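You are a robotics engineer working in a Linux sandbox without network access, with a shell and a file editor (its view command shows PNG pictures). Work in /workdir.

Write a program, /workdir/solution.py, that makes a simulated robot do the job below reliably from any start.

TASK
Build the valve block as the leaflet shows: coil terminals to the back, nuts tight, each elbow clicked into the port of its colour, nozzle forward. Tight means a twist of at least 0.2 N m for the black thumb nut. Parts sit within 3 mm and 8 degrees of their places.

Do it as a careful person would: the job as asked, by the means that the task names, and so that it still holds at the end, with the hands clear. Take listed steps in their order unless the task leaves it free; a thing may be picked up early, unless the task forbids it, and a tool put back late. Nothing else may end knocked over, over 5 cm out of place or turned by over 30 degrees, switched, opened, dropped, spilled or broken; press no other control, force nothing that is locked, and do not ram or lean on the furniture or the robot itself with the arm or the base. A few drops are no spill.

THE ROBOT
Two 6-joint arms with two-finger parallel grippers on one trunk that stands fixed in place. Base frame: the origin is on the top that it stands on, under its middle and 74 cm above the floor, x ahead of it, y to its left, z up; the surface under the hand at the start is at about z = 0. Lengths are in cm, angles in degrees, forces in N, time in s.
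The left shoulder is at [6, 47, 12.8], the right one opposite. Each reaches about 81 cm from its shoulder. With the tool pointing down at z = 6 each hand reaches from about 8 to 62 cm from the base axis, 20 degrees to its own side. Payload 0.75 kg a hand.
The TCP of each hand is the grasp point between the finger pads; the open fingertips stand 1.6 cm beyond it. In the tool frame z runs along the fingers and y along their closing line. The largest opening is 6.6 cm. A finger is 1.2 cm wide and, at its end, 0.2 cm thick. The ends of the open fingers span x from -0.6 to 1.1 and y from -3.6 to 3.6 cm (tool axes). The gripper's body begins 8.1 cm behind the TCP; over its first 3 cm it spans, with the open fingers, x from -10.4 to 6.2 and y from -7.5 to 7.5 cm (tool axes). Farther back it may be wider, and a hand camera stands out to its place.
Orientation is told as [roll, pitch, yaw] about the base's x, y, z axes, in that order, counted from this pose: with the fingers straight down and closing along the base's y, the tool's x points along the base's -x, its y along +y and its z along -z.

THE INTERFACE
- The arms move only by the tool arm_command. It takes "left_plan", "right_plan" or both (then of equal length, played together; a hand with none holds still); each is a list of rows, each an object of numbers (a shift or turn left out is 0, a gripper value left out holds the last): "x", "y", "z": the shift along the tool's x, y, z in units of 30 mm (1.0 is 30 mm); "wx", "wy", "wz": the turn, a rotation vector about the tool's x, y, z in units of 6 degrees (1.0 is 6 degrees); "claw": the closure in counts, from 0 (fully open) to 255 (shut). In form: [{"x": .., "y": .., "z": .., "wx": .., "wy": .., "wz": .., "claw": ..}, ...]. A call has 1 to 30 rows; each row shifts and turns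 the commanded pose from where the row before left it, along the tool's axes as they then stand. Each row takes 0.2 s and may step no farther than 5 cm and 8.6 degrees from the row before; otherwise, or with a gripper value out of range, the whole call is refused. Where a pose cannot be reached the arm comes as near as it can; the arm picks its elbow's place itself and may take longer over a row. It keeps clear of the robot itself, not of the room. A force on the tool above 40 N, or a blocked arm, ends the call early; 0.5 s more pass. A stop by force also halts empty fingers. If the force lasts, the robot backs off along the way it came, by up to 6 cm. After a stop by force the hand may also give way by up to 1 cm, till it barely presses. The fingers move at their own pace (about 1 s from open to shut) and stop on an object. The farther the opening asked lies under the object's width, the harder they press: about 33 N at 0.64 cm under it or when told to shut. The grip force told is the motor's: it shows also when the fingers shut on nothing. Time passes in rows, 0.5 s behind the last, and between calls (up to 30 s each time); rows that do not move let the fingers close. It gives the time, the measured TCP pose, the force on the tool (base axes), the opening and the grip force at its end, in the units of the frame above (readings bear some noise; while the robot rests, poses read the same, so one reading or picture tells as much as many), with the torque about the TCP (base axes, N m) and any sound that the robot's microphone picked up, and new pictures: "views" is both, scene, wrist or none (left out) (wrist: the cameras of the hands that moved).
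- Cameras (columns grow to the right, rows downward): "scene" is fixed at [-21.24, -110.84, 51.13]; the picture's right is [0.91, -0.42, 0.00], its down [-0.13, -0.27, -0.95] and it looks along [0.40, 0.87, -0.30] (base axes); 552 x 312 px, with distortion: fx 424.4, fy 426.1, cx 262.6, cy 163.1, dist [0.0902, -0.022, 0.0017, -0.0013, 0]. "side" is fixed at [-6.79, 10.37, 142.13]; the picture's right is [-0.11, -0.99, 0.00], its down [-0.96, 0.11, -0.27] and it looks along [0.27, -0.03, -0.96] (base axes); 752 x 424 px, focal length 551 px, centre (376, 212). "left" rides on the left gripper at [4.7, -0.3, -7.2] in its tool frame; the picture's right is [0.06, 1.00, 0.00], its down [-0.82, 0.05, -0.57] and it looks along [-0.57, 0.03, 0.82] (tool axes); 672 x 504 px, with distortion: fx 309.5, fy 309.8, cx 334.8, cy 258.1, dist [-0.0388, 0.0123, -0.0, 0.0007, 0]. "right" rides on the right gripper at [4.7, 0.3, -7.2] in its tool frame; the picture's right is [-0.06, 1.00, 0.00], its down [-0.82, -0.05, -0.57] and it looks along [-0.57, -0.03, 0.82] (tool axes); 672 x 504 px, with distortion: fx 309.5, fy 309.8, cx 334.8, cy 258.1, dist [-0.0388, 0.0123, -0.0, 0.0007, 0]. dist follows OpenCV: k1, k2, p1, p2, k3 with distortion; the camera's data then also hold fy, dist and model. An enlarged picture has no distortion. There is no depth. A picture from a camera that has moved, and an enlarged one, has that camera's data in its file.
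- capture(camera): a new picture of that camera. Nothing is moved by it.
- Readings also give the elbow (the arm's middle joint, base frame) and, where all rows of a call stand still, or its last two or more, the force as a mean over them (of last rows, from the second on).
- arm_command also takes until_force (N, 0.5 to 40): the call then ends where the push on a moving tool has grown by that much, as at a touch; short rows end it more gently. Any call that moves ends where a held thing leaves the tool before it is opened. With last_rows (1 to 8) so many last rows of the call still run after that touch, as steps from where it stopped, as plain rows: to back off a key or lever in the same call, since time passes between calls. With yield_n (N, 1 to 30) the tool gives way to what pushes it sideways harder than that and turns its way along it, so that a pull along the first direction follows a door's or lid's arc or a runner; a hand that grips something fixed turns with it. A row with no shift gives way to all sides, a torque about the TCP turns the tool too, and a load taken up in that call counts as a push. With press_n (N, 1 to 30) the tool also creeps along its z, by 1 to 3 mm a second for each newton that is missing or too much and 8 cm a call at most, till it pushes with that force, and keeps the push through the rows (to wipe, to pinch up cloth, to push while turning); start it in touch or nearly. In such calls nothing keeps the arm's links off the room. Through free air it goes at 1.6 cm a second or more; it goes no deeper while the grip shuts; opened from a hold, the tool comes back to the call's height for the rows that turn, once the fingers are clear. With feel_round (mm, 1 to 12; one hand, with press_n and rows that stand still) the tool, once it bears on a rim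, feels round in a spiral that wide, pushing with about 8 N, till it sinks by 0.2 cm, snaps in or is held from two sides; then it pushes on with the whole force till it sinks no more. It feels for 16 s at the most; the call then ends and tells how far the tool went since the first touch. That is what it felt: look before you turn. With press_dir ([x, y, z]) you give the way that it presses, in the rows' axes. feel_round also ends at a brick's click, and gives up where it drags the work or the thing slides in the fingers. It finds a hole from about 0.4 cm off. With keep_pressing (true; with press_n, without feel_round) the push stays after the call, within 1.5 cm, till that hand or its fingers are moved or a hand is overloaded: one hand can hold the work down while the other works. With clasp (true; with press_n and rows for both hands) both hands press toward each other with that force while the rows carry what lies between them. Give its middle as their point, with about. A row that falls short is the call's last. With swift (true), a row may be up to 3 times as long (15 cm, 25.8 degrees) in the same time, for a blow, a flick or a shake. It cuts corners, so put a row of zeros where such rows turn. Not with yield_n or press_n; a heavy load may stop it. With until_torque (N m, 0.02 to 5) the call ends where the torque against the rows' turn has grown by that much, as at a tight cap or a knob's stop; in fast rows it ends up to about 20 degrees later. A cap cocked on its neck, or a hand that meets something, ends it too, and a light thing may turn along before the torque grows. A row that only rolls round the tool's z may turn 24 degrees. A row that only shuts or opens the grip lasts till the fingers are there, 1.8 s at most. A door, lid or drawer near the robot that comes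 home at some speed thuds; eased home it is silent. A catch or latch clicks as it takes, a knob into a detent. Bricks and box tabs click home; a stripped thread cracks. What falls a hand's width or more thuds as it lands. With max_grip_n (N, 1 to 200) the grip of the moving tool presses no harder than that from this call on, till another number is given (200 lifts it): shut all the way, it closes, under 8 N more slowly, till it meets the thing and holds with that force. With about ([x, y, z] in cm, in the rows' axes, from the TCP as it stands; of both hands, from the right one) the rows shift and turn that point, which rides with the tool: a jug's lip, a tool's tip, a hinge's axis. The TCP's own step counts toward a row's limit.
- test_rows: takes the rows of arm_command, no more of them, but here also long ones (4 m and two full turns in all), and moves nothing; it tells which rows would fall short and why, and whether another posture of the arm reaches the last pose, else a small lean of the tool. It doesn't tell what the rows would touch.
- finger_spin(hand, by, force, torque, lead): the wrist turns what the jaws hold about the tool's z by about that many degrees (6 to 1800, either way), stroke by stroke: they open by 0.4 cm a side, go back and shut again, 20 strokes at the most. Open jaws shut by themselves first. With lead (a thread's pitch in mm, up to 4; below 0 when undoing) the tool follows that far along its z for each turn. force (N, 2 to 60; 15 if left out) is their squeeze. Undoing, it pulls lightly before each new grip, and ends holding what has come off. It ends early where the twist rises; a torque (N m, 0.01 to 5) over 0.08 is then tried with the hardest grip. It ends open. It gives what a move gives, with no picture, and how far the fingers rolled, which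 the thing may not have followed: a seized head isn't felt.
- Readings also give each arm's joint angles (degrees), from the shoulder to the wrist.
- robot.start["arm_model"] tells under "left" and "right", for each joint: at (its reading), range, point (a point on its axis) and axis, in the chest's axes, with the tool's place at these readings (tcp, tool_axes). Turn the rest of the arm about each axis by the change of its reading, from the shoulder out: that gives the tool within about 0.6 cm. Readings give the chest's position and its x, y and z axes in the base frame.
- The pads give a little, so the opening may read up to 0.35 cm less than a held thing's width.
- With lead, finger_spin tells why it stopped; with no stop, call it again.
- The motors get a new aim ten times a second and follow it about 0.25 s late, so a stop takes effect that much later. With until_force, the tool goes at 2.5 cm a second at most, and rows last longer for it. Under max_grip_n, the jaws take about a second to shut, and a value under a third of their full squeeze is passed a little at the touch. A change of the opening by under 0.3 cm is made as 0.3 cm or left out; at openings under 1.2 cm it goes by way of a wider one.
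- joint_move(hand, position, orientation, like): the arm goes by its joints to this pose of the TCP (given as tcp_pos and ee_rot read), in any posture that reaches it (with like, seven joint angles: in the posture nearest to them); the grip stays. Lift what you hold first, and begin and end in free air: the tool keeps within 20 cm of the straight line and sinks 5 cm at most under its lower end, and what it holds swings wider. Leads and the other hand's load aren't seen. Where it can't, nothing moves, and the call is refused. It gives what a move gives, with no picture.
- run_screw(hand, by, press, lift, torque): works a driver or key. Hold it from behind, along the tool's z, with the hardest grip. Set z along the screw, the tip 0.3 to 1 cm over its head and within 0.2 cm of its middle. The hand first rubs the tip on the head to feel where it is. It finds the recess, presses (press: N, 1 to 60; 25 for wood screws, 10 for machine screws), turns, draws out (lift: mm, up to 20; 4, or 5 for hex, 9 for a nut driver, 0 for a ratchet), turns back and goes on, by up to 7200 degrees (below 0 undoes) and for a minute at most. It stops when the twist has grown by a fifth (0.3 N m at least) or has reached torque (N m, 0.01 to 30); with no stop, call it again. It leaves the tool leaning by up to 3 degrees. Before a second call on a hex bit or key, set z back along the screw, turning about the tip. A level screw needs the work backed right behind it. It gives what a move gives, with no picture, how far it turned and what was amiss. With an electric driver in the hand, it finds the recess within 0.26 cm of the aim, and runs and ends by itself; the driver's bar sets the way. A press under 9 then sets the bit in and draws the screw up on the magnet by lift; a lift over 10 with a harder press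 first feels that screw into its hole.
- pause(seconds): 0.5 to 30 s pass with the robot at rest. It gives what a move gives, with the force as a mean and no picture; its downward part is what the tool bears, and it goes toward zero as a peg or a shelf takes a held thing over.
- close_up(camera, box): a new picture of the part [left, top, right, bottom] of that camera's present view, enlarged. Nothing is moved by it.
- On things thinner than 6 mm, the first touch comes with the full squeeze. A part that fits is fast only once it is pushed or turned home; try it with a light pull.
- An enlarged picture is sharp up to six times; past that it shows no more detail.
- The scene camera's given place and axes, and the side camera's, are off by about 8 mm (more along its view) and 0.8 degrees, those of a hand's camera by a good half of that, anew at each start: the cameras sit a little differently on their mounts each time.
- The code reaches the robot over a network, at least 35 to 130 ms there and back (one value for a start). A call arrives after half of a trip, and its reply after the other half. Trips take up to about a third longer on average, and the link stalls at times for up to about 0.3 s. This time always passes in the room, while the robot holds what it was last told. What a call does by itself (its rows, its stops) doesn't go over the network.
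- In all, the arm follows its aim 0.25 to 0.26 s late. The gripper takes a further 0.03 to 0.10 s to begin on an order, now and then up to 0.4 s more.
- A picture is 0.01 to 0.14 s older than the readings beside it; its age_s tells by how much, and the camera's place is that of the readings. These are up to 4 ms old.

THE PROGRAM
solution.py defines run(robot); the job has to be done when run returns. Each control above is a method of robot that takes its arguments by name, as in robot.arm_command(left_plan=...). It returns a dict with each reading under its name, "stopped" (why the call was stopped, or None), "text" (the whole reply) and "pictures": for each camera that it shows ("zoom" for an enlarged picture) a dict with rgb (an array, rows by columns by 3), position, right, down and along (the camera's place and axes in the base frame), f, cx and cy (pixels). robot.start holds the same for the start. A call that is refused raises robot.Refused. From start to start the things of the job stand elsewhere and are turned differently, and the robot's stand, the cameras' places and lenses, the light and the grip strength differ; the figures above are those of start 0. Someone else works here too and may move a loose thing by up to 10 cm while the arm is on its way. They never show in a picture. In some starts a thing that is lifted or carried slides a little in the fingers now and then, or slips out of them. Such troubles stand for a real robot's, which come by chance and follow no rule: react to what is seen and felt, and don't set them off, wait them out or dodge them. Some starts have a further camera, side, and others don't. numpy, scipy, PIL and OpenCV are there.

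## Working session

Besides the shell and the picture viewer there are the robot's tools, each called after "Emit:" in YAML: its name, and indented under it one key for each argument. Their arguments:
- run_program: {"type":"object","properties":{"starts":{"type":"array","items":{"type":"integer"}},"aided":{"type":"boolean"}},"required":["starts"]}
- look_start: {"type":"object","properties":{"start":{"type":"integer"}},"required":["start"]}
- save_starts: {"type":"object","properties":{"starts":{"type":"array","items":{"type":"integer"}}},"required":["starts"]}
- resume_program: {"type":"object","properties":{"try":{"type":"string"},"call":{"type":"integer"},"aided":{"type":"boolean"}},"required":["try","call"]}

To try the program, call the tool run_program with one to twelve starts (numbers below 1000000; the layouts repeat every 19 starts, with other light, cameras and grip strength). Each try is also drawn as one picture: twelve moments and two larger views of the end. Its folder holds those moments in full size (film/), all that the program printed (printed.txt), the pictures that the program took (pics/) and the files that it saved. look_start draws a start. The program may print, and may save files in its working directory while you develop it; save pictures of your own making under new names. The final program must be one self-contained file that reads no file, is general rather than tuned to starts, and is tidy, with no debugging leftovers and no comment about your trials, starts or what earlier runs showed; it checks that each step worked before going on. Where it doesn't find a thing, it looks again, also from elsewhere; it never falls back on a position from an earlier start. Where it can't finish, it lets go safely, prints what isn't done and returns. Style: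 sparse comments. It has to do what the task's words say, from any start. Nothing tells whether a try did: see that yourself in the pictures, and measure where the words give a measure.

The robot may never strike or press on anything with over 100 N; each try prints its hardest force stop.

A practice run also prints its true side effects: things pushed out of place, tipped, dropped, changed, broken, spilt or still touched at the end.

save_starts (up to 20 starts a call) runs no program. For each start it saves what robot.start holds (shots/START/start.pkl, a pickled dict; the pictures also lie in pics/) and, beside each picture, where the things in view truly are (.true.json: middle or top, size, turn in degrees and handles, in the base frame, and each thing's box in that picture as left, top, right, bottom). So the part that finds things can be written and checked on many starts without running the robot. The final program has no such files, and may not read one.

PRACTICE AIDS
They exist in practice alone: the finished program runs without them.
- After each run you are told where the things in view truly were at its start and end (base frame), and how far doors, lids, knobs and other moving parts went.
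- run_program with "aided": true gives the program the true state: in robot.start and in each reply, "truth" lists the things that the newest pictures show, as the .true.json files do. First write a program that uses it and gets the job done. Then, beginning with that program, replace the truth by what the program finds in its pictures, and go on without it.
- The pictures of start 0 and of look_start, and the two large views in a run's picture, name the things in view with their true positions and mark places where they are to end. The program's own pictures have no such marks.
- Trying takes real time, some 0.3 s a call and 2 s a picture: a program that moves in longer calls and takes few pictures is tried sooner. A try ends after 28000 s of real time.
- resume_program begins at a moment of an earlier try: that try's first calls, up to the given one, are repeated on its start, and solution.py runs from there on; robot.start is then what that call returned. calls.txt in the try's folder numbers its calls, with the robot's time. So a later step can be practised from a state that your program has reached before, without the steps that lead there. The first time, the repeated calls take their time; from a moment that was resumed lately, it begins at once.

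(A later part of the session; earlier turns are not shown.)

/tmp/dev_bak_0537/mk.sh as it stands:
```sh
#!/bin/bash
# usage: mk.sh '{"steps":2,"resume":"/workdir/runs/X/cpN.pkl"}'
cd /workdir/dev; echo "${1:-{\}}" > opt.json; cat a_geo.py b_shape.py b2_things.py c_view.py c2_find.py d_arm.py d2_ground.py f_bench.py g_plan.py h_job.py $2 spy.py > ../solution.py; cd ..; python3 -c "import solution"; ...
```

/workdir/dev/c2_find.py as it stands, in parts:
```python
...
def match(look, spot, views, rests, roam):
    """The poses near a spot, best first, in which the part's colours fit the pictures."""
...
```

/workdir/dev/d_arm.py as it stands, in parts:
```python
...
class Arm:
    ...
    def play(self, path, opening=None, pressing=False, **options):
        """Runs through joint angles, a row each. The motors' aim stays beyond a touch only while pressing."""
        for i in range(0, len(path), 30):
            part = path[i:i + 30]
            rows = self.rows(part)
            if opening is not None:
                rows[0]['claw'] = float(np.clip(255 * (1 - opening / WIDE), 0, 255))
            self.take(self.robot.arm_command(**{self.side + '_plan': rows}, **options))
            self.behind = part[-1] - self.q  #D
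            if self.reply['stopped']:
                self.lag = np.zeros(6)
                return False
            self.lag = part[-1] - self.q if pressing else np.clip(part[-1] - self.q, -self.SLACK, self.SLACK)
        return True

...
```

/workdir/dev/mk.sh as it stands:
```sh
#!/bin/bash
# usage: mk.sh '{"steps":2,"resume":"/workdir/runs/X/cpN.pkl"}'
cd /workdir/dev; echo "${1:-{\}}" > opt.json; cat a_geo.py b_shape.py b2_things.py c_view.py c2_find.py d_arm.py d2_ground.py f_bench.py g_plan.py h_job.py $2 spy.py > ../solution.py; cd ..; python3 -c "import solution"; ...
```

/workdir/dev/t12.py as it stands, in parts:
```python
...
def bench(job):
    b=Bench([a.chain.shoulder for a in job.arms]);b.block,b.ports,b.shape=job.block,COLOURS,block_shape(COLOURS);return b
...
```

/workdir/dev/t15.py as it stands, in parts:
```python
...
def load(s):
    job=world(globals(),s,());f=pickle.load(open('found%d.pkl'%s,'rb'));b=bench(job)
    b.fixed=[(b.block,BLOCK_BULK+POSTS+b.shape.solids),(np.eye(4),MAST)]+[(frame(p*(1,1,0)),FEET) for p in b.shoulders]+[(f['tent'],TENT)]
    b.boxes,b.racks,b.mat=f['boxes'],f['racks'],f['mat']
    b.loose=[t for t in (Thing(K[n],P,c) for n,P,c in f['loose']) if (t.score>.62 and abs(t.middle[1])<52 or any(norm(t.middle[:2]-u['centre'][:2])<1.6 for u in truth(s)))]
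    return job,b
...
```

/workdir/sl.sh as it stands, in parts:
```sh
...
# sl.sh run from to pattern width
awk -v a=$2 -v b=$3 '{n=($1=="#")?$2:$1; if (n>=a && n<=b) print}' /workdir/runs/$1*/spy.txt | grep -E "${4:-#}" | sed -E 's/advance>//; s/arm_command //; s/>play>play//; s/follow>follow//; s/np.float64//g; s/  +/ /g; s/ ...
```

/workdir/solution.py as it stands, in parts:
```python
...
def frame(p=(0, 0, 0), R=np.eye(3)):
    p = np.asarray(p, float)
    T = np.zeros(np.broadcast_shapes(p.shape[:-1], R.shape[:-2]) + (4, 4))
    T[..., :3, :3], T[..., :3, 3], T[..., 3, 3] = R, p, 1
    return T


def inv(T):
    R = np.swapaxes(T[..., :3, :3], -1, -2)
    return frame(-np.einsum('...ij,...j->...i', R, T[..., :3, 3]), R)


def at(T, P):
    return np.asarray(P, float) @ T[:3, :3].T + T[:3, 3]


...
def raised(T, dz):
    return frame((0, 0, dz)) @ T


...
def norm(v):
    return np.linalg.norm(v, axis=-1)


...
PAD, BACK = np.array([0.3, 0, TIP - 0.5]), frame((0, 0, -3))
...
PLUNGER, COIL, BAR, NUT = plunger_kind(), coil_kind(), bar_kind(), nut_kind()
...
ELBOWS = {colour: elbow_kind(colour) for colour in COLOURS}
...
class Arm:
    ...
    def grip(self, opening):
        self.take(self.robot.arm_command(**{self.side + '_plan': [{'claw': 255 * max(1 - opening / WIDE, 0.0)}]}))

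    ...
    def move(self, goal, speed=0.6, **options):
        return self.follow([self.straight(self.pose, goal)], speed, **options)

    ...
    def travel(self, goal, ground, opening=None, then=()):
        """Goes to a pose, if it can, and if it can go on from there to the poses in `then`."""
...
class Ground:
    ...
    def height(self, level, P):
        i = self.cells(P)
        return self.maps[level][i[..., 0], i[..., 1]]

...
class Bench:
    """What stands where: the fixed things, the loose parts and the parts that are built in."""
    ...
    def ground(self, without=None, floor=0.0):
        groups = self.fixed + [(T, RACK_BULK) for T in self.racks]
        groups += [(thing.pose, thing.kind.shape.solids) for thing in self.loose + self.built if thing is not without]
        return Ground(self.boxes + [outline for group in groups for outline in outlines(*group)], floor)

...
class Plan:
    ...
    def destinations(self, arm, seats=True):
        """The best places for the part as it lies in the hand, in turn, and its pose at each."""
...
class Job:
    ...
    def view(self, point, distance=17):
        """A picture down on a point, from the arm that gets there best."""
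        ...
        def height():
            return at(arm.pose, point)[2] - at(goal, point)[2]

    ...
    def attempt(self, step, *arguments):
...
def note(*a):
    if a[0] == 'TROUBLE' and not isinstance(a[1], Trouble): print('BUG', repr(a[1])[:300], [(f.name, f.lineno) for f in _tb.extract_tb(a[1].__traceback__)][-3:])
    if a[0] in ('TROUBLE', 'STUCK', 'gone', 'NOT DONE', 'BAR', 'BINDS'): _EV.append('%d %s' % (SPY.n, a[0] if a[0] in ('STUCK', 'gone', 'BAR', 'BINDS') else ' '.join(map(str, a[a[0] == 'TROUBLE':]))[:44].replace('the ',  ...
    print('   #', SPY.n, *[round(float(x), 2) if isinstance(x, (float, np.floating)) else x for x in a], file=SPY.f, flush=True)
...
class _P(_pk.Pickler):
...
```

View /workdir/runs/047_start38/film.png

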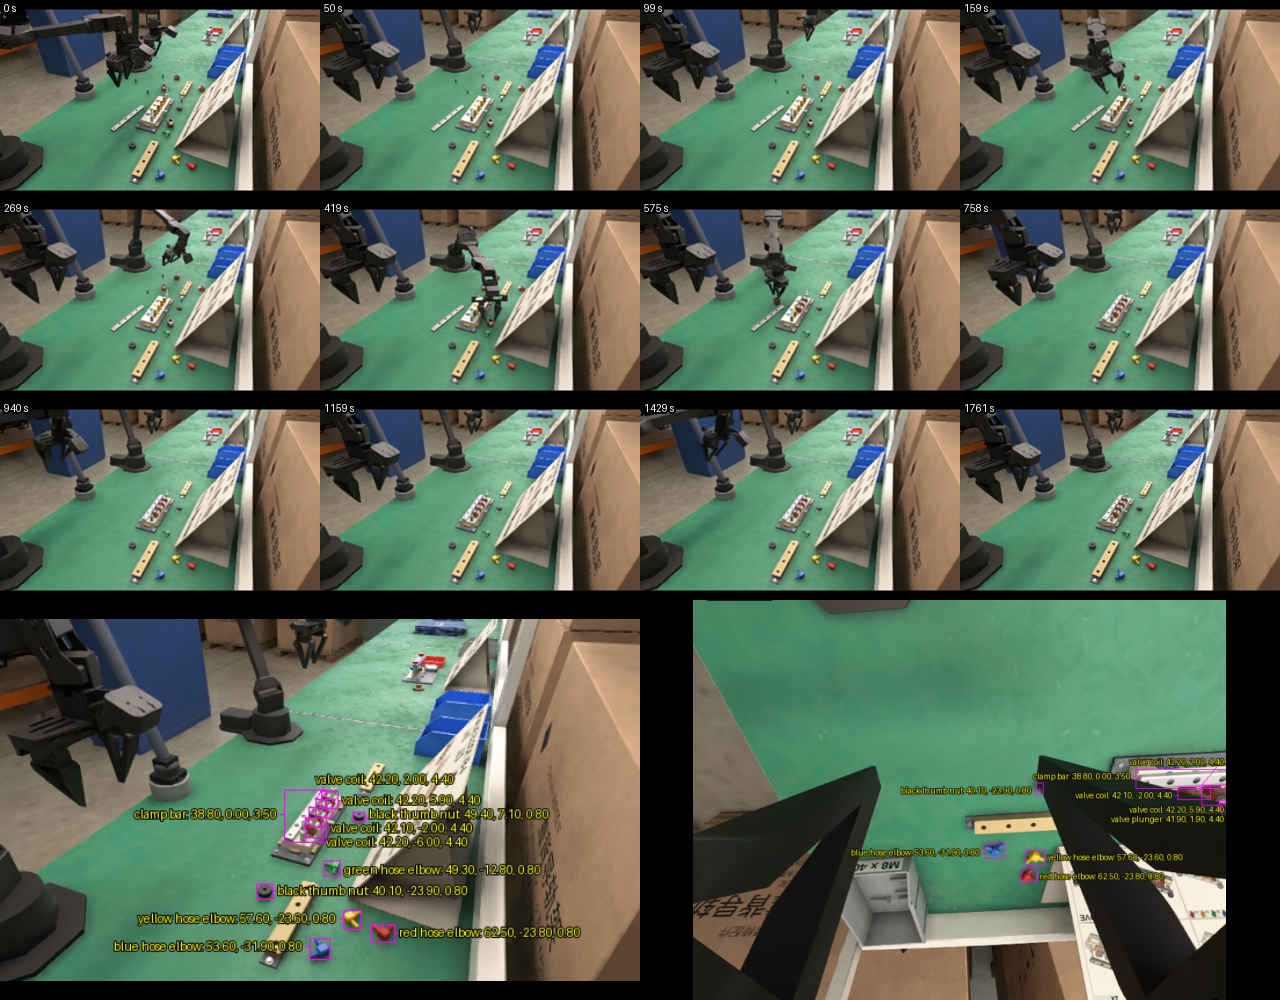

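```bash
cd /workdir/runs; grep -H "left the tool" */spy.txt | sed -E 's/np.float64//g; s/  +/ /g; s/build>fit_all>attempt>//; s/>follow>follow>play>play//; s/arm_command//' | cut -c1-220; echo; grep -H "slid?" */spy.txt | cut -c1-150 | tail -20; echo; for d in 0[34]*_start*; do n=$(grep -c "gripped" $d/spy.txt); echo -n "${d}:$n "; done
```

```text
023_start1/spy.txt:169 272.4 advance>put>travel>follow>play  {'left_plan': 30} [14.14, 31.37, 13.86] [0.7, 1.7, -35.8] [-0.3, -0.9, -0.2] 0.0 left joints allow a turn about the tool's z of: [200.0, -140.0] | stopped in r
029_start1/spy.txt:432 745.8 advance>put>run_down>roll  {'left_plan': 27, 'until_torque': 0.1, 'max_grip_n': 10} [32.21, 9.94, 10.51] [-3.6, -1.3, -158.9] [0.5, -1.6, 1.3] 0.0 left joints allow a turn about the tool's z 
032_start1/spy.txt:462 783.0 advance>put>tighten>roll  {'left_plan': 29, 'until_torque': 0.1, 'max_grip_n': 10} [32.01, 9.8, 9.69] [0.6, 1.3, -29.9] [0.4, -1.7, 0.1] 0.0 stopped in row 14 (left hand): the held thing left
033_start0/spy.txt:206 294.0 advance>pick>move  {'left_plan': 4} [38.48, 38.37, 6.19] [0.8, -8.6, 75.3] [-1.0, 0.0, -2.2] 0.0 stopped in row 4 (left hand): the held thing left the tool; the commanded pose is now the meas
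034_start7/spy.txt:169 218.6 pick>move  {'left_plan': 4} [42.52, -1.4, 6.19] [0.8, -22.7, -65.2] [3.0, -3.5, 0.6] 0.0 stopped in row 4 (left hand): the held thing left the tool; the commanded pose is now the measured one
036_start6/spy.txt:422 600.5 advance>put>travel  {'left_plan': 21} [17.84, 31.06, 9.57] [11.1, 40.2, 65.9] [0.5, -0.1, 2.2] 0.0 stopped in row 17 (left hand): the held thing left the tool; the commanded pose is now the m
036_start6/spy.txt: # 422 TROUBLE the left arm did not get to its pose: stopped in row 17 (left hand): the held thing left the tool; the commanded pose is now the measured one
037_start18/spy.txt:164 223.1 advance>put>release>move  {'left_plan': 5} [22.36, 1.29, 9.34] [0.8, 3.1, -15.9] [-0.2, -1.1, -3.0] 1.34 stopped in row 3 (left hand): the held thing left the tool; the commanded pose is now
038_start15/spy.txt:147 213.3 advance>put>release>move  {'left_plan': 4} [27.36, 8.06, 9.84] [-1.0, 3.0, -13.7] [0.0, -0.4, -2.3] 1.35 stopped in row 3 (left hand): the held thing left the tool; the commanded pose is now
038_start16/spy.txt:144 205.3 advance>put>release>move  {'left_plan': 5} [37.37, 7.52, 9.13] [-1.8, -6.4, -13.5] [0.3, 0.3, -3.2] 1.36 stopped in row 3 (left hand): the held thing left the tool; the commanded pose is now
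038_start16/spy.txt:268 370.5 advance>put>travel  {'left_plan': 29} [27.62, 40.85, 12.57] [-1.8, -0.7, -95.2] [0.6, 1.4, -2.7] 0.0 stopped in row 5 (left hand): the held thing left the tool; the commanded pose is now the
038_start16/spy.txt:290 394.4 advance>put>travel  {'left_plan': 17} [46.67, 33.68, 8.73] [-0.8, -7.4, -16.5] [0.0, 0.8, -2.9] 0.0 stopped in row 4 (left hand): the held thing left the tool; the commanded pose is now the 
038_start3/spy.txt:486 727.6 build><genexpr>>attempt>tighten>screw>roll  {'left_plan': 29, 'until_torque': 0.26} [40.59, -0.22, 8.43] [3.6, 2.5, 178.0] [-2.8, -1.9, 0.7] 0.0 stopped in row 26 (left hand): the held thing 
038_start3/spy.txt: # 486 stroke 297.6 0.07 0.0 [-1.24 -0.46 -0.6 ] the held thing left the tool; the comma
038_start3/spy.txt:537 831.1 build><genexpr>>attempt>tighten>screw>roll  {'left_plan': 29, 'until_torque': 0.23500000000000001} [40.78, -0.7, 9.68] [-6.3, 0.8, 47.7] [-2.5, -0.5, 2.6] 0.0 stopped in row 6 (left hand): th
038_start3/spy.txt: # 537 stroke 67.48 0.05 0.0 [-0.98 -1.16 0.67] the held thing left the tool; the comman
043_start22/spy.txt:491 775.6 build><genexpr>>attempt>tighten>screw>roll  {'left_plan': 29, 'until_torque': 0.26} [40.93, 0.09, 8.89] [-3.4, -4.3, -5.4] [0.1, -2.7, 1.0] 0.0 stopped in row 11 (left hand): the held thing 
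043_start22/spy.txt: # 491 stroke 121.94 0.06 0.0 [-0.91 -0.44 -0.37] the held thing left the tool; the comma
047_start38/spy.txt:442 643.3 advance>put>travel  {'left_plan': 12} [41.87, 2.71, 11.62] [-1.5, -5.4, -94.7] [-1.3, 0.7, -0.1] 0.0 stopped in row 12 (left hand): the held thing left the tool; the commanded pose is now th

043_start29/spy.txt:   # 380 slid? 0.49 0.49 [-0.15  0.   -0.15 -0.25  0.72  0.51]
043_start33/spy.txt:   # 387 slid? 0.49 0.49 [ 0.07  0.    0.02  0.05  0.7  -0.02]
043_start33/spy.txt:   # 390 slid? 0.5 0.5 [-0.    0.    0.01 -0.02 -0.48 -0.11]
043_start36/spy.txt:   # 340 slid? 0.43 0.45 [ 0.07 -0.    0.12  0.58  4.83  0.02]
047_start24/spy.txt:   # 716 slid? 0.36 0.38 [-0.08 -0.06 -0.23  7.16 11.11 -0.15]
047_start24/spy.txt:   # 719 slid? 0.41 0.54 [ 0.07  0.   -0.13 -1.58 17.98 -1.43]
047_start24/spy.txt:   # 722 slid? 0.49 0.49 [ 0.01  0.   -0.02  0.09 -0.04  0.06]
047_start31/spy.txt:   # 745 slid? 0.49 0.49 [-0.09 -0.   -0.14 -0.05  0.36 -0.32]
047_start32/spy.txt:   # 398 slid? 0.44 0.51 [-0.04  0.02 -0.04  0.24 -7.77  0.27]
047_start32/spy.txt:   # 402 slid? 0.43 0.49 [-0.05  0.   -0.03 -0.13 12.25  0.68]
047_start34/spy.txt:   # 471 slid? 0.45 0.45 [-0.02  0.    0.18  0.05 -1.46  0.42]
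047_start35/spy.txt:   # 363 slid? 0.49 0.49 [-0.08  0.01 -0.04 -0.22 -0.01  0.28]
047_start35/spy.txt:   # 366 slid? 0.47 0.47 [ 0.01 -0.   -0.01 -0.06 -0.21  0.11]
047_start35/spy.txt:   # 388 slid? 0.47 0.47 [ 0.05  0.01 -0.07 -0.09  0.25  0.15]
047_start35/spy.txt:   # 391 slid? 0.45 0.45 [ 0.01 -0.   -0.02  0.02  0.27  0.16]
047_start35/spy.txt:   # 409 slid? 0.42 0.42 [ 0.13  0.01  0.05 -0.03 -1.32  0.33]
047_start35/spy.txt:   # 412 slid? 0.44 0.44 [ 0.01  0.01 -0.02  0.5   0.49  0.2 ]
047_start37/spy.txt:   # 333 slid? 0.45 0.45 [-0.04  0.01  0.04 -0.23 -0.41 -0.34]
047_start37/spy.txt:   # 336 slid? 0.46 0.46 [-0.01 -0.    0.03  0.24 -0.02  0.12]
047_start37/spy.txt:   # 480 slid? 0.41 0.45 [ 0.07  0.01  0.   -0.16  4.5   0.39]

030_start1:1 031_start1:14 032_start1:1 033_start0:24 033_start10:26 033_start7:26 033_start9:6 034_start7:4 035_start7:8 036_start2:12 036_start3:7 036_start4:9 036_start6:27 036_start8:7 036_start9:7 037_start12:9 037_start14:26 037_start18:37 037_start2:23 037_start3:11 037_start4:27 037_start8:24 037_start9:26 038_start0:13 038_start11:27 038_start12:25 038_start13:24 038_start15:24 038_start16:9 038_start17:25 038_start18:24 038_start3:22 038_start5:21 039_start0: 040_start3:6 041_start3:0 042_start3:4 043_start19:23 043_start20:20 043_start21:22 043_start22:22 043_start23:24 043_start25:23 043_start26:21 043_start27:24 043_start28:25 043_start29:21 043_start33:23 043_start36:22 044_start21:0 045_start21:0 046_start21:0 047_start24:21 047_start30:22 047_start31:25 047_start32:22 047_start34:24 047_start35:21 047_start37:24 047_start38:10 047_start39:20 047_start40:21 grep: 039_start0/spy.txt: No such file or directory
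```

```bash
cd /workdir; python3 - <<'EOF'
import glob,re
for f in sorted(glob.glob('/workdir/runs/04[37]*/spy.txt')):
    out=[]
    for l in open(f):
        m=re.match(r'\s+# (\d+) in hand ([\d.]+) \[(.*)\]',l)
        if m:
            v=list(map(float,m.group(3).split()))
            if abs(v[0])>0.25 or abs(v[2])>0.25 or abs(v[4])>4 or float(m.group(2))<0.4: out.append((m.group(1),m.group(2),v[0],v[2],v[4]))
    print(f.split('/')[3], int(f.split('start')[1].split('/')[0])%19, out)
EOF
```

```text
043_start19 0 [('159', '0.71', 0.12, -0.07, -5.78), ('162', '0.62', -0.06, 0.13, 5.76), ('367', '0.79', -0.3, 0.0, -0.36), ('820', '0.8', -0.0, 0.01, 4.63), ('824', '0.9', 0.01, -0.03, -4.59)]
043_start20 1 []
043_start21 2 [('185', '0.73', -0.17, 0.04, -4.03), ('456', '0.45', -0.19, 0.3, -1.39)]
043_start22 3 [('266', '0.45', 0.26, 0.02, -4.75), ('270', '0.44', 0.05, -0.01, 4.02), ('764', '0.65', -0.07, 0.1, 4.27)]
043_start23 4 []
043_start25 6 [('840', '0.9', 0.01, 0.01, 4.72)]
043_start26 7 []
043_start27 8 [('368', '0.8', -0.27, 0.05, -0.67)]
043_start28 9 [('97', '0.63', -0.11, 0.08, 4.31)]
043_start29 10 []
043_start33 14 [('752', '0.79', 0.06, -0.01, 4.51)]
043_start36 17 []
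047_start24 5 [('614', '0.88', -0.01, 0.27, 0.45), ('656', '0.98', -0.01, -0.06, -7.48), ('716', '0.36', -0.06, -0.21, 1.89)]
047_start30 11 [('135', '0.72', 0.1, -0.08, -5.91), ('777', '0.82', 0.03, -0.0, 4.95), ('780', '0.94', -0.02, -0.01, -4.69)]
047_start31 12 [('157', '0.87', -0.32, -0.14, -0.74)]
047_start32 13 [('402', '0.48', -0.03, 0.0, 4.61)]
047_start34 15 []
047_start35 16 []
047_start37 18 [('187', '0.83', -0.27, -0.06, -0.66)]
047_start38 0 []
047_start39 1 [('312', '0.64', 0.02, 0.13, -5.1)]
047_start40 2 [('160', '0.72', -0.18, 0.01, 5.14), ('208', '0.63', -0.07, 0.12, 4.21)]
```

```bash
cd /workdir/dev; cat > x8.py <<'EOF'


_put0 = Job.put
_rng = np.random.default_rng()
def _put(self, arm, plan, seats=True):
    kind = plan.kind
    place, pose = next(plan.destinations(arm, seats))
    self.n = getattr(self, 'n', {})
    if place.final: self.n[kind] = self.n.get(kind, 0) + 1
    drop = {PLUNGER: self.n.get(kind) in (2, 4), COIL: self.n.get(kind) in (2, 4), BAR: _rng.random() < 0.35, NUT: True}.get(kind, True)
    if not place.final or not drop:
        return _put0(self, arm, plan, seats)
    back = (plan.thing.middle - pose[:3, 3]) * (1, 1, 0)
    back *= _rng.uniform(-1, 4).clip(0) / norm(back)
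    hover = raised(frame(back) @ pose, place.depth + 1.5)
    z = self.ground.height(2, at(hover, kind.points)).max() + 1 - at(hover, kind.points)[:, 2].min()
    hover = raised(hover, max(z, 0))
    arm.travel(hover @ arm.load.hand, self.ground)
    arm.grip(arm.load.width + 1.5)
    arm.load = arm.last_seen = None
    arm.move(arm.pose @ BACK)
    ns, seen = [], {}
    _cap = self.robot.capture
    for y in (-6, 0, 6):
        self.view(at(self.bench.block, (-1, y, 3)), 20)
        ns.append(SPY.n)
        for t in self.robot.capture(camera='left')['truth'] + self.robot.capture(camera='right')['truth']:
            if kind.name.split()[-1] in t['name'] and kind.name.split()[0] in t['name']:
                seen[tuple(t['centre'])] = t
    old = self.n.setdefault('old', [])
    for c, t in seen.items():
        p = at(inv(self.bench.block), c)
        if abs(p[0]) < 12 and abs(p[1]) < 22 and all(norm(np.array(c) - o) > 0.6 for o in old + [b.middle for b in self.bench.built + self.bench.loose]):
            old.append(np.array(c))
            note('LANDED', kind.name, ns, 'from', at(inv(self.bench.block), hover[:3, 3]), 'at', p, 'tilt', t['tilt'], 'yaw', t['yaw'], t['foot_top_z'])
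    _P(open('drop%d.pkl' % ns[0], 'wb')).dump(self)
    self.ghosts = getattr(self, 'ghosts', []) + [(kind, place.pose)]
Job.put = _put
_vac = Bench.vacancies
def _build(self):
    self.ghosts = []
    Bench.vacancies = lambda b, kind: [s for s in _vac(b, kind) if all(k is not kind or norm(s.pose[:3, 3] - T[:3, 3]) > 1 for k, T in self.ghosts)]
    for kind in PLUNGER, COIL, BAR, NUT, *ELBOWS.values():
        self.attempt(self.fit_all, [kind])
Job.build = _build
EOF
./mk.sh '{}' x8.py; grep -n "truth" /workdir/runs/045_start21/solution.py | head -5
```

```text
1728:def _truth(self, arm, hand):
1730:    T = r['truth']
1742:        if angle > 0 and a.opening < 3: note('TRUE', _truth(self, a, hand), a.q[5], a.torque)
1747:    note('TRUE after', _truth(self, arm, hand))
1755:        out.append('%.1f:%.2f/%.2f=%s' % (arm.q[5] - q0, arm.torque, arm.opening, _truth(self, arm, hand)[0]))
```

Emit:
run_program:
  starts: [1,4,5,11,16]
  aided: true

```text
start 1: the program ran to its end; ended at 3297 s after 2493 calls; force stops 0; side effects: none; picture: runs/048_start1/film.png
truly, at the start (base frame, cm): valve plunger middle [26.5, 33.8, 1.4], turned -108.0 degrees; valve coil middle [25.3, 18.4, 1.4], turned -55.0 degrees; valve plunger middle [30.5, 39.3, 1.4], turned 126.0 degrees; valve coil middle [31.3, 15.9, 1.4], turned -78.0 degrees; valve plunger middle [15.7, 8.2, 1.4], turned 39.0 degrees; valve coil middle [23.6, 27.7, 1.4], turned 110.0 degrees; valve plunger middle [21.3, 22.9, 1.4], turned 137.0 degrees; valve coil middle [12.1, 33.2, 1.4], turned 133.0 degrees; clamp bar middle [21.4, -1.9, 0.5], turned -97.0 degrees; red hose elbow middle [50.0, -24.5, 0.8], turned -163.0 degrees; yellow hose elbow middle [28.2, -18.5, 0.8], turned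 64.0 degrees; green hose elbow middle [29.3, -39.4, 0.8], turned 141.0 degrees; blue hose elbow middle [46.0, -31.2, 0.8], turned 111.0 degrees; black thumb nut middle [31.2, -26.2, 0.8], turned -132.0 degrees; black thumb nut middle [23.0, -22.1, 0.8], turned -179.0 degrees; air manifold middle [31.4, 0.0, 4.6], turned -90.0 degrees
truly, at the end (base frame, cm): valve plunger middle [31.9, -6.0, 4.4], turned -101.0 degrees; valve coil middle [32.1, 2.0, 4.4], turned -91.0 degrees; valve plunger middle [31.9, 2.0, 4.4], turned 102.0 degrees; valve coil middle [32.1, 6.0, 4.4], turned -90.0 degrees; valve plunger middle [31.9, 6.0, 4.4], turned 108.0 degrees; valve coil middle [32.1, -6.0, 4.4], turned -89.0 degrees; valve plunger middle [31.9, -2.0, 4.4], turned 161.0 degrees; valve coil middle [32.2, -2.0, 4.4], turned -90.0 degrees; clamp bar middle [31.9, 0.0, 6.3], turned -90.0 degrees; red hose elbow middle [36.8, -30.1, 2.2], turned -60.0 degrees; yellow hose elbow middle [36.7, -34.1, 2.2], turned -90.0 degrees; green hose elbow middle [36.7, -25.3, 2.2], turned -90.0 degrees; blue hose elbow middle [27.8, -2.0, 3.3], turned -90.0 degrees; black thumb nut middle [17.8, 18.1, 0.8], turned -96.0 degrees; black thumb nut middle [21.8, -11.9, 0.8], turned 175.0 degrees; air fitting middle [48.2, 51.9, 1.2], turned -100.0 degrees
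), ('_put', 1768)]
BUG AttributeError("'float' object has no attribute 'clip'") [('attempt', 1701), ('advance', 1677), ('_put', 1768)]
BUG AttributeError("'float' object has no attribute 'clip'") [('attempt', 1701), ('advance', 1677), ('_put', 1768)]
BUG AttributeError("'float' object has no attribute 'clip'") [('attempt', 1701), ('advance', 1677), ('_put', 1768)]
BUG AttributeError("'float' object has no attribute 'clip'") [('attempt', 1701), ('advance', 1677), ('_put', 1768)]
BUG AttributeError("'float' object has no attribute 'clip'") [('attempt', 1701), ('advance', 1677), ('_put', 1768)]
BUG AttributeError("'float' object has no attribute 'clip'") [('attempt', 1701), ('advance', 1677), ('_put', 1768)]
BUG AttributeError("'float' object has no attribute 'clip'") [('attempt', 1701), ('advance', 1677), ('_put', 1768)]
BUG AttributeError("'float' object has no attribute 'clip'") [('attempt', 1701), ('advance', 1677), ('_put', 1768)]
BUG AttributeError("'float' object has no attribute 'clip'") [('attempt', 1701), ('advance', 1677), ('_put', 1768)]
BUG AttributeError("'float' object has no attribute 'clip'") [('attempt', 1701), ('advance', 1677), ('_put', 1768)]
BUG AttributeError("'float' object has no attribute 'clip'") [('attempt', 1701), ('advance', 1677), ('_put', 1768)]
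BUG AttributeError("'float' object has no attribute 'clip'") [('attempt', 1701), ('advance', 1677), ('_put', 1768)]
BUG AttributeError("'float' object has no attribute 'clip'") [('attempt', 1701), ('advance', 1677), ('_put', 1768)]
BUG AttributeError("'float' object has no attribute 'clip'") [('attempt', 1701), ('advance', 1677), ('_put', 1768)]
BUG AttributeError("'float' object has no attribute 'clip'") [('attempt', 1701), ('advance', 1677), ('_put', 1768)]
BUG AttributeError("'float' object has no attribute 'clip'") [('attempt', 1701), ('advance', 1677), ('_put', 1768)]
BUG AttributeError("'float' object has no attribute 'clip'") [('attempt', 1701), ('advance', 1677), ('_put', 1768)]
BUG AttributeError("'float' object has no attribute 'clip'") [('attempt', 1701), ('advance', 1677), ('_put', 1768)]
BUG AttributeError("'float' object has no attribute 'clip'") [('attempt', 1701), ('advance', 1677), ('_put', 1768)]
The valve block is built.
2493 calls; 62 events: 125 'float' object has no attribute 'clip'; 158 gone; 175 'float' object has no attribute 'clip'; 279 'float' object has no attribute 'clip'; 328 'float' object has no attribute 'clip'; 2491 gave up on blue elbow: no view of po

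start 4: the program ran to its end; ended at 3466 s after 2713 calls; force stops 0; side effects: none; picture: runs/048_start4/film.png
truly, at the start (base frame, cm): valve plunger middle [34.8, 9.8, 1.4], turned 83.0 degrees; valve coil middle [26.6, 23.6, 1.4], turned 97.0 degrees; valve plunger middle [11.6, 32.5, 1.4], turned -173.0 degrees; valve coil middle [19.6, 34.2, 1.4], turned -79.0 degrees; valve plunger middle [27.2, 31.8, 1.4], turned 16.0 degrees; valve coil middle [7.9, 22.6, 1.4], turned -115.0 degrees; valve plunger middle [17.7, 17.5, 1.4], turned -168.0 degrees; valve coil middle [24.6, 41.2, 1.4], turned 16.0 degrees; clamp bar middle [10.3, 4.2, 0.5], turned -99.0 degrees; red hose elbow middle [25.0, -18.5, 0.8], turned -144.0 degrees; yellow hose elbow middle [38.8, -18.5, 0.8], turned 179.0 degrees; green hose elbow middle [44.4, -33.2, 0.8], turned -85.0 degrees; blue hose elbow middle [12.0, -21.6, 0.8], turned -47.0 degrees; black thumb nut middle [4.9, -15.0, 0.8], turned -147.0 degrees; black thumb nut middle [20.5, -12.3, 0.8], turned -59.0 degrees; air manifold middle [26.4, 5.0, 4.6], turned -90.0 degrees
truly, at the end (base frame, cm): valve plunger middle [26.9, -1.0, 4.4], turned 33.0 degrees; valve coil middle [27.1, 3.0, 4.4], turned -88.0 degrees; valve plunger middle [26.9, 11.0, 4.4], turned -124.0 degrees; valve coil middle [27.2, 11.0, 4.4], turned -89.0 degrees; valve plunger middle [26.9, 3.0, 4.4], turned 32.0 degrees; valve coil middle [27.2, -1.0, 4.4], turned -90.0 degrees; valve plunger middle [26.9, 7.0, 4.4], turned -100.0 degrees; valve coil middle [27.1, 7.0, 4.4], turned -93.0 degrees; clamp bar middle [26.9, 4.9, 6.3], turned -90.0 degrees; red hose elbow middle [22.8, 7.0, 3.3], turned -90.0 degrees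; yellow hose elbow middle [31.8, -29.5, 2.2], turned -60.0 degrees; green hose elbow middle [31.8, -25.1, 2.2], turned -60.0 degrees; blue hose elbow middle [31.8, -20.7, 2.2], turned -60.0 degrees; black thumb nut middle [20.0, -27.9, 0.8], turned -66.0 degrees; black thumb nut middle [20.1, -12.1, 0.8], turned -51.0 degrees; hex bolt middle [46.5, -46.7, 0.9], turned -89.0 degrees
UG AttributeError("'float' object has no attribute 'clip'") [('attempt', 1701), ('advance', 1677), ('_put', 1768)]
BUG AttributeError("'float' object has no attribute 'clip'") [('attempt', 1701), ('advance', 1677), ('_put', 1768)]
BUG AttributeError("'float' object has no attribute 'clip'") [('attempt', 1701), ('advance', 1677), ('_put', 1768)]
BUG AttributeError("'float' object has no attribute 'clip'") [('attempt', 1701), ('advance', 1677), ('_put', 1768)]
BUG AttributeError("'float' object has no attribute 'clip'") [('attempt', 1701), ('advance', 1677), ('_put', 1768)]
BUG AttributeError("'float' object has no attribute 'clip'") [('attempt', 1701), ('advance', 1677), ('_put', 1768)]
BUG AttributeError("'float' object has no attribute 'clip'") [('attempt', 1701), ('advance', 1677), ('_put', 1768)]
BUG AttributeError("'float' object has no attribute 'clip'") [('attempt', 1701), ('advance', 1677), ('_put', 1768)]
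BUG AttributeError("'float' object has no attribute 'clip'") [('attempt', 1701), ('advance', 1677), ('_put', 1768)]
BUG AttributeError("'float' object has no attribute 'clip'") [('attempt', 1701), ('advance', 1677), ('_put', 1768)]
BUG AttributeError("'float' object has no attribute 'clip'") [('attempt', 1701), ('advance', 1677), ('_put', 1768)]
BUG AttributeError("'float' object has no attribute 'clip'") [('attempt', 1701), ('advance', 1677), ('_put', 1768)]
BUG AttributeError("'float' object has no attribute 'clip'") [('attempt', 1701), ('advance', 1677), ('_put', 1768)]
BUG AttributeError("'float' object has no attribute 'clip'") [('attempt', 1701), ('advance', 1677), ('_put', 1768)]
BUG AttributeError("'float' object has no attribute 'clip'") [('attempt', 1701), ('advance', 1677), ('_put', 1768)]
BUG AttributeError("'float' object has no attribute 'clip'") [('attempt', 1701), ('advance', 1677), ('_put', 1768)]
BUG AttributeError("'float' object has no attribute 'clip'") [('attempt', 1701), ('advance', 1677), ('_put', 1768)]
BUG AttributeError("'float' object has no attribute 'clip'") [('attempt', 1701), ('advance', 1677), ('_put', 1768)]
BUG AttributeError("'float' object has no attribute 'clip'") [('attempt', 1701), ('advance', 1677), ('_put', 1768)]
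The valve block is built.
2713 calls; 77 events: 132 'float' object has no attribute 'clip'; 178 'float' object has no attribute 'clip'; 253 coil is not where it was; 305 'float' object has no attribute 'clip'; 354 'float' object has no attribute 'clip'; 2711 gave up on blue elbow: no view of po

start 5: the program ran to its end; ended at 3565 s after 2758 calls; force stops 0; side effects: none; picture: runs/048_start5/film.png
truly, at the start (base frame, cm): valve plunger middle [39.7, 38.0, 1.4], turned 118.0 degrees; valve coil middle [17.7, 13.8, 1.4], turned 175.0 degrees; valve plunger middle [33.0, 18.8, 1.4], turned 83.0 degrees; valve coil middle [22.9, 20.9, 1.4], turned -107.0 degrees; valve plunger middle [44.3, 31.7, 1.4], turned 67.0 degrees; valve coil middle [13.0, 22.7, 1.4], turned -112.0 degrees; valve plunger middle [26.6, 26.7, 1.4], turned -78.0 degrees; valve coil middle [19.7, 35.6, 1.4], turned -82.0 degrees; clamp bar middle [35.2, 5.3, 0.5], turned -86.0 degrees; red hose elbow middle [38.7, -36.3, 0.8], turned 170.0 degrees; yellow hose elbow middle [42.9, -22.6, 0.8], turned 72.0 degrees; green hose elbow middle [32.5, -12.1, 1.0], turned 90.0 degrees; blue hose elbow middle [28.5, -25.8, 0.8], turned -34.0 degrees; black thumb nut middle [9.6, -1.7, 0.8], turned 81.0 degrees; black thumb nut middle [13.2, -19.8, 0.8], turned 85.0 degrees; air manifold middle [26.4, 5.0, 4.6], turned -90.0 degrees
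truly, at the end (base frame, cm): valve coil middle [27.1, -1.0, 4.4], turned -90.0 degrees; valve coil middle [27.2, 11.0, 4.4], turned -89.0 degrees; valve coil middle [27.2, 7.0, 4.4], turned -90.0 degrees; valve coil middle [27.1, 3.0, 4.4], turned -90.0 degrees; clamp bar middle [27.0, 4.9, 6.3], turned -90.0 degrees; red hose elbow middle [22.8, 7.0, 3.3], turned -90.0 degrees; yellow hose elbow middle [31.8, -29.5, 2.2], turned -60.0 degrees; green hose elbow middle [31.8, -24.3, 2.2], turned -120.0 degrees; blue hose elbow middle [31.8, -20.7, 2.2], turned -60.0 degrees; black thumb nut middle [43.8, -29.8, 0.8], turned 129.0 degrees; black thumb nut middle [25.8, -15.6, 0.8], turned 159.0 degrees; hex bolt middle [46.5, -46.8, 0.9], turned -89.0 degrees; air fitting middle [43.3, 57.1, 1.2], turned -95.0 degrees; parts bin middle [50.0, -50.1, 4.3], turned -88.0 degrees; hex bolt middle [51.1, -46.7, 0.9], turned -89.0 degrees; hex bolt middle [53.3, -46.5, 0.9], turned -86.0 degrees
ror("'float' object has no attribute 'clip'") [('attempt', 1701), ('advance', 1677), ('_put', 1768)]
BUG AttributeError("'float' object has no attribute 'clip'") [('attempt', 1701), ('advance', 1677), ('_put', 1768)]
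BUG AttributeError("'float' object has no attribute 'clip'") [('attempt', 1701), ('advance', 1677), ('_put', 1768)]
BUG AttributeError("'float' object has no attribute 'clip'") [('attempt', 1701), ('advance', 1677), ('_put', 1768)]
BUG AttributeError("'float' object has no attribute 'clip'") [('attempt', 1701), ('advance', 1677), ('_put', 1768)]
BUG AttributeError("'float' object has no attribute 'clip'") [('attempt', 1701), ('advance', 1677), ('_put', 1768)]
BUG AttributeError("'float' object has no attribute 'clip'") [('attempt', 1701), ('advance', 1677), ('_put', 1768)]
BUG AttributeError("'float' object has no attribute 'clip'") [('attempt', 1701), ('advance', 1677), ('_put', 1768)]
BUG AttributeError("'float' object has no attribute 'clip'") [('attempt', 1701), ('advance', 1677), ('_put', 1768)]
BUG AttributeError("'float' object has no attribute 'clip'") [('attempt', 1701), ('advance', 1677), ('_put', 1768)]
BUG AttributeError("'float' object has no attribute 'clip'") [('attempt', 1701), ('advance', 1677), ('_put', 1768)]
BUG AttributeError("'float' object has no attribute 'clip'") [('attempt', 1701), ('advance', 1677), ('_put', 1768)]
BUG AttributeError("'float' object has no attribute 'clip'") [('attempt', 1701), ('advance', 1677), ('_put', 1768)]
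BUG AttributeError("'float' object has no attribute 'clip'") [('attempt', 1701), ('advance', 1677), ('_put', 1768)]
BUG AttributeError("'float' object has no attribute 'clip'") [('attempt', 1701), ('advance', 1677), ('_put', 1768)]
BUG AttributeError("'float' object has no attribute 'clip'") [('attempt', 1701), ('advance', 1677), ('_put', 1768)]
BUG AttributeError("'float' object has no attribute 'clip'") [('attempt', 1701), ('advance', 1677), ('_put', 1768)]
BUG AttributeError("'float' object has no attribute 'clip'") [('attempt', 1701), ('advance', 1677), ('_put', 1768)]
BUG AttributeError("'float' object has no attribute 'clip'") [('attempt', 1701), ('advance', 1677), ('_put', 1768)]
The valve block is built.
2758 calls; 82 events: 127 'float' object has no attribute 'clip'; 176 'float' object has no attribute 'clip'; 293 'float' object has no attribute 'clip'; 345 'float' object has no attribute 'clip'; 459 'float' object has no attribute 'clip'; 2756 gave up on blue elbow: no view of po

start 11: the program ran to its end; ended at 4343 s after 3106 calls; force stops 0; side effects: none; picture: runs/048_start11/film.png
truly, at the start (base frame, cm): valve plunger middle [46.6, 35.0, 1.4], turned 166.0 degrees; valve coil middle [32.8, 16.5, 1.4], turned -161.0 degrees; valve plunger middle [23.9, 20.2, 1.4], turned -64.0 degrees; valve coil middle [32.2, 22.2, 1.4], turned -75.0 degrees; valve plunger middle [11.1, 15.8, 1.4], turned -144.0 degrees; valve coil middle [18.7, 17.0, 1.4], turned -76.0 degrees; valve plunger middle [17.4, 11.7, 1.4], turned 18.0 degrees; valve coil middle [22.9, 28.6, 1.4], turned -31.0 degrees; clamp bar middle [18.1, -6.4, 0.5], turned -86.0 degrees; red hose elbow middle [27.1, -29.5, 0.8], turned 86.0 degrees; yellow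 hose elbow middle [35.9, -47.6, 0.8], turned 169.0 degrees; green hose elbow middle [48.3, -38.1, 0.8], turned 111.0 degrees; blue hose elbow middle [31.5, -17.6, 0.8], turned 78.0 degrees; black thumb nut middle [47.3, -27.0, 0.8], turned -124.0 degrees; black thumb nut middle [20.2, -42.9, 0.8], turned -84.0 degrees; leaflet middle [48.3, 11.1, 13.3], turned -94.0 degrees
truly, at the end (base frame, cm): valve plunger middle [31.9, -6.0, 4.4], turned 123.0 degrees; valve coil middle [32.2, -6.0, 4.4], turned -90.0 degrees; valve plunger middle [31.9, 2.0, 4.4], turned -36.0 degrees; valve coil middle [32.1, 6.0, 4.4], turned -91.0 degrees; valve plunger middle [31.9, -2.0, 4.4], turned -82.0 degrees; valve coil middle [32.2, -2.0, 4.4], turned -93.0 degrees; valve plunger middle [31.9, 6.0, 4.4], turned 33.0 degrees; valve coil middle [32.2, 2.0, 4.4], turned -90.0 degrees; clamp bar middle [31.9, 0.0, 6.3], turned -90.0 degrees; red hose elbow middle [36.8, -30.1, 2.2], turned -60.0 degrees; yellow hose elbow middle [37.9, -26.0, 2.2], turned 30.0 degrees; green hose elbow middle [27.8, -6.0, 3.3], turned -90.0 degrees; blue hose elbow middle [36.8, -34.5, 2.2], turned -60.0 degrees; black thumb nut middle [42.3, -32.1, 0.8], turned -140.0 degrees; black thumb nut middle [20.3, 11.8, 0.8], turned -6.0 degrees; air fitting middle [48.2, 52.2, 1.2], turned -94.0 degrees
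"'float' object has no attribute 'clip'") [('attempt', 1701), ('advance', 1677), ('_put', 1768)]
BUG AttributeError("'float' object has no attribute 'clip'") [('attempt', 1701), ('advance', 1677), ('_put', 1768)]
BUG AttributeError("'float' object has no attribute 'clip'") [('attempt', 1701), ('advance', 1677), ('_put', 1768)]
BUG AttributeError("'float' object has no attribute 'clip'") [('attempt', 1701), ('advance', 1677), ('_put', 1768)]
BUG AttributeError("'float' object has no attribute 'clip'") [('attempt', 1701), ('advance', 1677), ('_put', 1768)]
BUG AttributeError("'float' object has no attribute 'clip'") [('attempt', 1701), ('advance', 1677), ('_put', 1768)]
BUG AttributeError("'float' object has no attribute 'clip'") [('attempt', 1701), ('advance', 1677), ('_put', 1768)]
BUG AttributeError("'float' object has no attribute 'clip'") [('attempt', 1701), ('advance', 1677), ('_put', 1768)]
BUG AttributeError("'float' object has no attribute 'clip'") [('attempt', 1701), ('advance', 1677), ('_put', 1768)]
BUG AttributeError("'float' object has no attribute 'clip'") [('attempt', 1701), ('advance', 1677), ('_put', 1768)]
BUG AttributeError("'float' object has no attribute 'clip'") [('attempt', 1701), ('advance', 1677), ('_put', 1768)]
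BUG AttributeError("'float' object has no attribute 'clip'") [('attempt', 1701), ('advance', 1677), ('_put', 1768)]
BUG AttributeError("'float' object has no attribute 'clip'") [('attempt', 1701), ('advance', 1677), ('_put', 1768)]
BUG AttributeError("'float' object has no attribute 'clip'") [('attempt', 1701), ('advance', 1677), ('_put', 1768)]
BUG AttributeError("'float' object has no attribute 'clip'") [('attempt', 1701), ('advance', 1677), ('_put', 1768)]
BUG AttributeError("'float' object has no attribute 'clip'") [('attempt', 1701), ('advance', 1677), ('_put', 1768)]
BUG AttributeError("'float' object has no attribute 'clip'") [('attempt', 1701), ('advance', 1677), ('_put', 1768)]
BUG AttributeError("'float' object has no attribute 'clip'") [('attempt', 1701), ('advance', 1677), ('_put', 1768)]
BUG AttributeError("'float' object has no attribute 'clip'") [('attempt', 1701), ('advance', 1677), ('_put', 1768)]
The valve block is built.
3106 calls; 82 events: 126 'float' object has no attribute 'clip'; 172 'float' object has no attribute 'clip'; 284 'float' object has no attribute 'clip'; 331 'float' object has no attribute 'clip'; 419 'float' object has no attribute 'clip'; 3104 gave up on blue elbow: no blue elbow is

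start 16: the program ran to its end; ended at 2798 s after 2093 calls; force stops 0; side effects: none; picture: runs/048_start16/film.png
truly, at the start (base frame, cm): valve plunger middle [37.0, 40.2, 1.4], turned -171.0 degrees; valve coil middle [46.0, 17.4, 1.4], turned -151.0 degrees; valve plunger middle [44.6, 1.7, 1.4], turned 127.0 degrees; valve coil middle [47.4, 33.7, 1.4], turned -107.0 degrees; valve plunger middle [39.9, 36.0, 1.4], turned -128.0 degrees; valve coil middle [26.6, 31.0, 1.4], turned 82.0 degrees; valve plunger middle [28.1, 23.6, 1.4], turned -89.0 degrees; valve coil middle [28.0, 41.3, 1.4], turned 174.0 degrees; clamp bar middle [24.4, 4.2, 0.5], turned -113.0 degrees; red hose elbow middle [54.5, -32.9, 0.8], turned -141.0 degrees; yellow hose elbow middle [35.1, -12.3, 0.8], turned 112.0 degrees; green hose elbow middle [41.7, -29.1, 2.2], turned -90.0 degrees; blue hose elbow middle [41.7, -20.3, 2.2], turned -90.0 degrees; black thumb nut middle [28.7, -17.3, 0.8], turned 112.0 degrees; black thumb nut middle [21.6, -29.4, 0.8], turned 15.0 degrees; air manifold middle [36.4, 5.0, 4.6], turned -90.0 degrees
truly, at the end (base frame, cm): valve coil middle [37.2, -1.0, 4.4], turned -89.0 degrees; valve coil middle [37.2, 3.0, 4.4], turned -92.0 degrees; valve coil middle [37.2, 7.0, 4.4], turned -90.0 degrees; valve coil middle [37.2, 11.0, 4.4], turned -90.0 degrees; clamp bar middle [37.0, 4.9, 6.3], turned -90.0 degrees; red hose elbow middle [32.8, 11.0, 3.3], turned -90.0 degrees; yellow hose elbow middle [41.8, -25.1, 2.2], turned -60.0 degrees; green hose elbow middle [42.9, -15.2, 2.2], turned 150.0 degrees; blue hose elbow middle [41.8, -20.7, 2.2], turned -60.0 degrees; black thumb nut middle [17.8, 18.3, 0.8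], turned 129.0 degrees; black thumb nut middle [22.0, 12.4, 0.8], turned 39.0 degrees; hex bolt middle [56.5, -46.7, 0.9], turned -89.0 degrees; air fitting middle [52.8, 56.9, 1.2], turned -101.0 degrees; air manifold middle [36.4, 5.0, 4.6], turned -90.0 degrees
UG AttributeError("'float' object has no attribute 'clip'") [('attempt', 1701), ('advance', 1677), ('_put', 1768)]
BUG AttributeError("'float' object has no attribute 'clip'") [('attempt', 1701), ('advance', 1677), ('_put', 1768)]
BUG AttributeError("'float' object has no attribute 'clip'") [('attempt', 1701), ('advance', 1677), ('_put', 1768)]
BUG AttributeError("'float' object has no attribute 'clip'") [('attempt', 1701), ('advance', 1677), ('_put', 1768)]
BUG AttributeError("'float' object has no attribute 'clip'") [('attempt', 1701), ('advance', 1677), ('_put', 1768)]
BUG AttributeError("'float' object has no attribute 'clip'") [('attempt', 1701), ('advance', 1677), ('_put', 1768)]
BUG AttributeError("'float' object has no attribute 'clip'") [('attempt', 1701), ('advance', 1677), ('_put', 1768)]
BUG AttributeError("'float' object has no attribute 'clip'") [('attempt', 1701), ('advance', 1677), ('_put', 1768)]
BUG AttributeError("'float' object has no attribute 'clip'") [('attempt', 1701), ('advance', 1677), ('_put', 1768)]
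BUG AttributeError("'float' object has no attribute 'clip'") [('attempt', 1701), ('advance', 1677), ('_put', 1768)]
BUG AttributeError("'float' object has no attribute 'clip'") [('attempt', 1701), ('advance', 1677), ('_put', 1768)]
BUG AttributeError("'float' object has no attribute 'clip'") [('attempt', 1701), ('advance', 1677), ('_put', 1768)]
BUG AttributeError("'float' object has no attribute 'clip'") [('attempt', 1701), ('advance', 1677), ('_put', 1768)]
BUG AttributeError("'float' object has no attribute 'clip'") [('attempt', 1701), ('advance', 1677), ('_put', 1768)]
BUG AttributeError("'float' object has no attribute 'clip'") [('attempt', 1701), ('advance', 1677), ('_put', 1768)]
BUG AttributeError("'float' object has no attribute 'clip'") [('attempt', 1701), ('advance', 1677), ('_put', 1768)]
BUG AttributeError("'float' object has no attribute 'clip'") [('attempt', 1701), ('advance', 1677), ('_put', 1768)]
BUG AttributeError("'float' object has no attribute 'clip'") [('attempt', 1701), ('advance', 1677), ('_put', 1768)]
BUG AttributeError("'float' object has no attribute 'clip'") [('attempt', 1701), ('advance', 1677), ('_put', 1768)]
The valve block is built.
2093 calls; 54 events: 127 'float' object has no attribute 'clip'; 178 'float' object has no attribute 'clip'; 245 coil is not where it was; 291 'float' object has no attribute 'clip'; 337 'float' object has no attribute 'clip'; 2091 gave up on blue elbow: no view of po
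```

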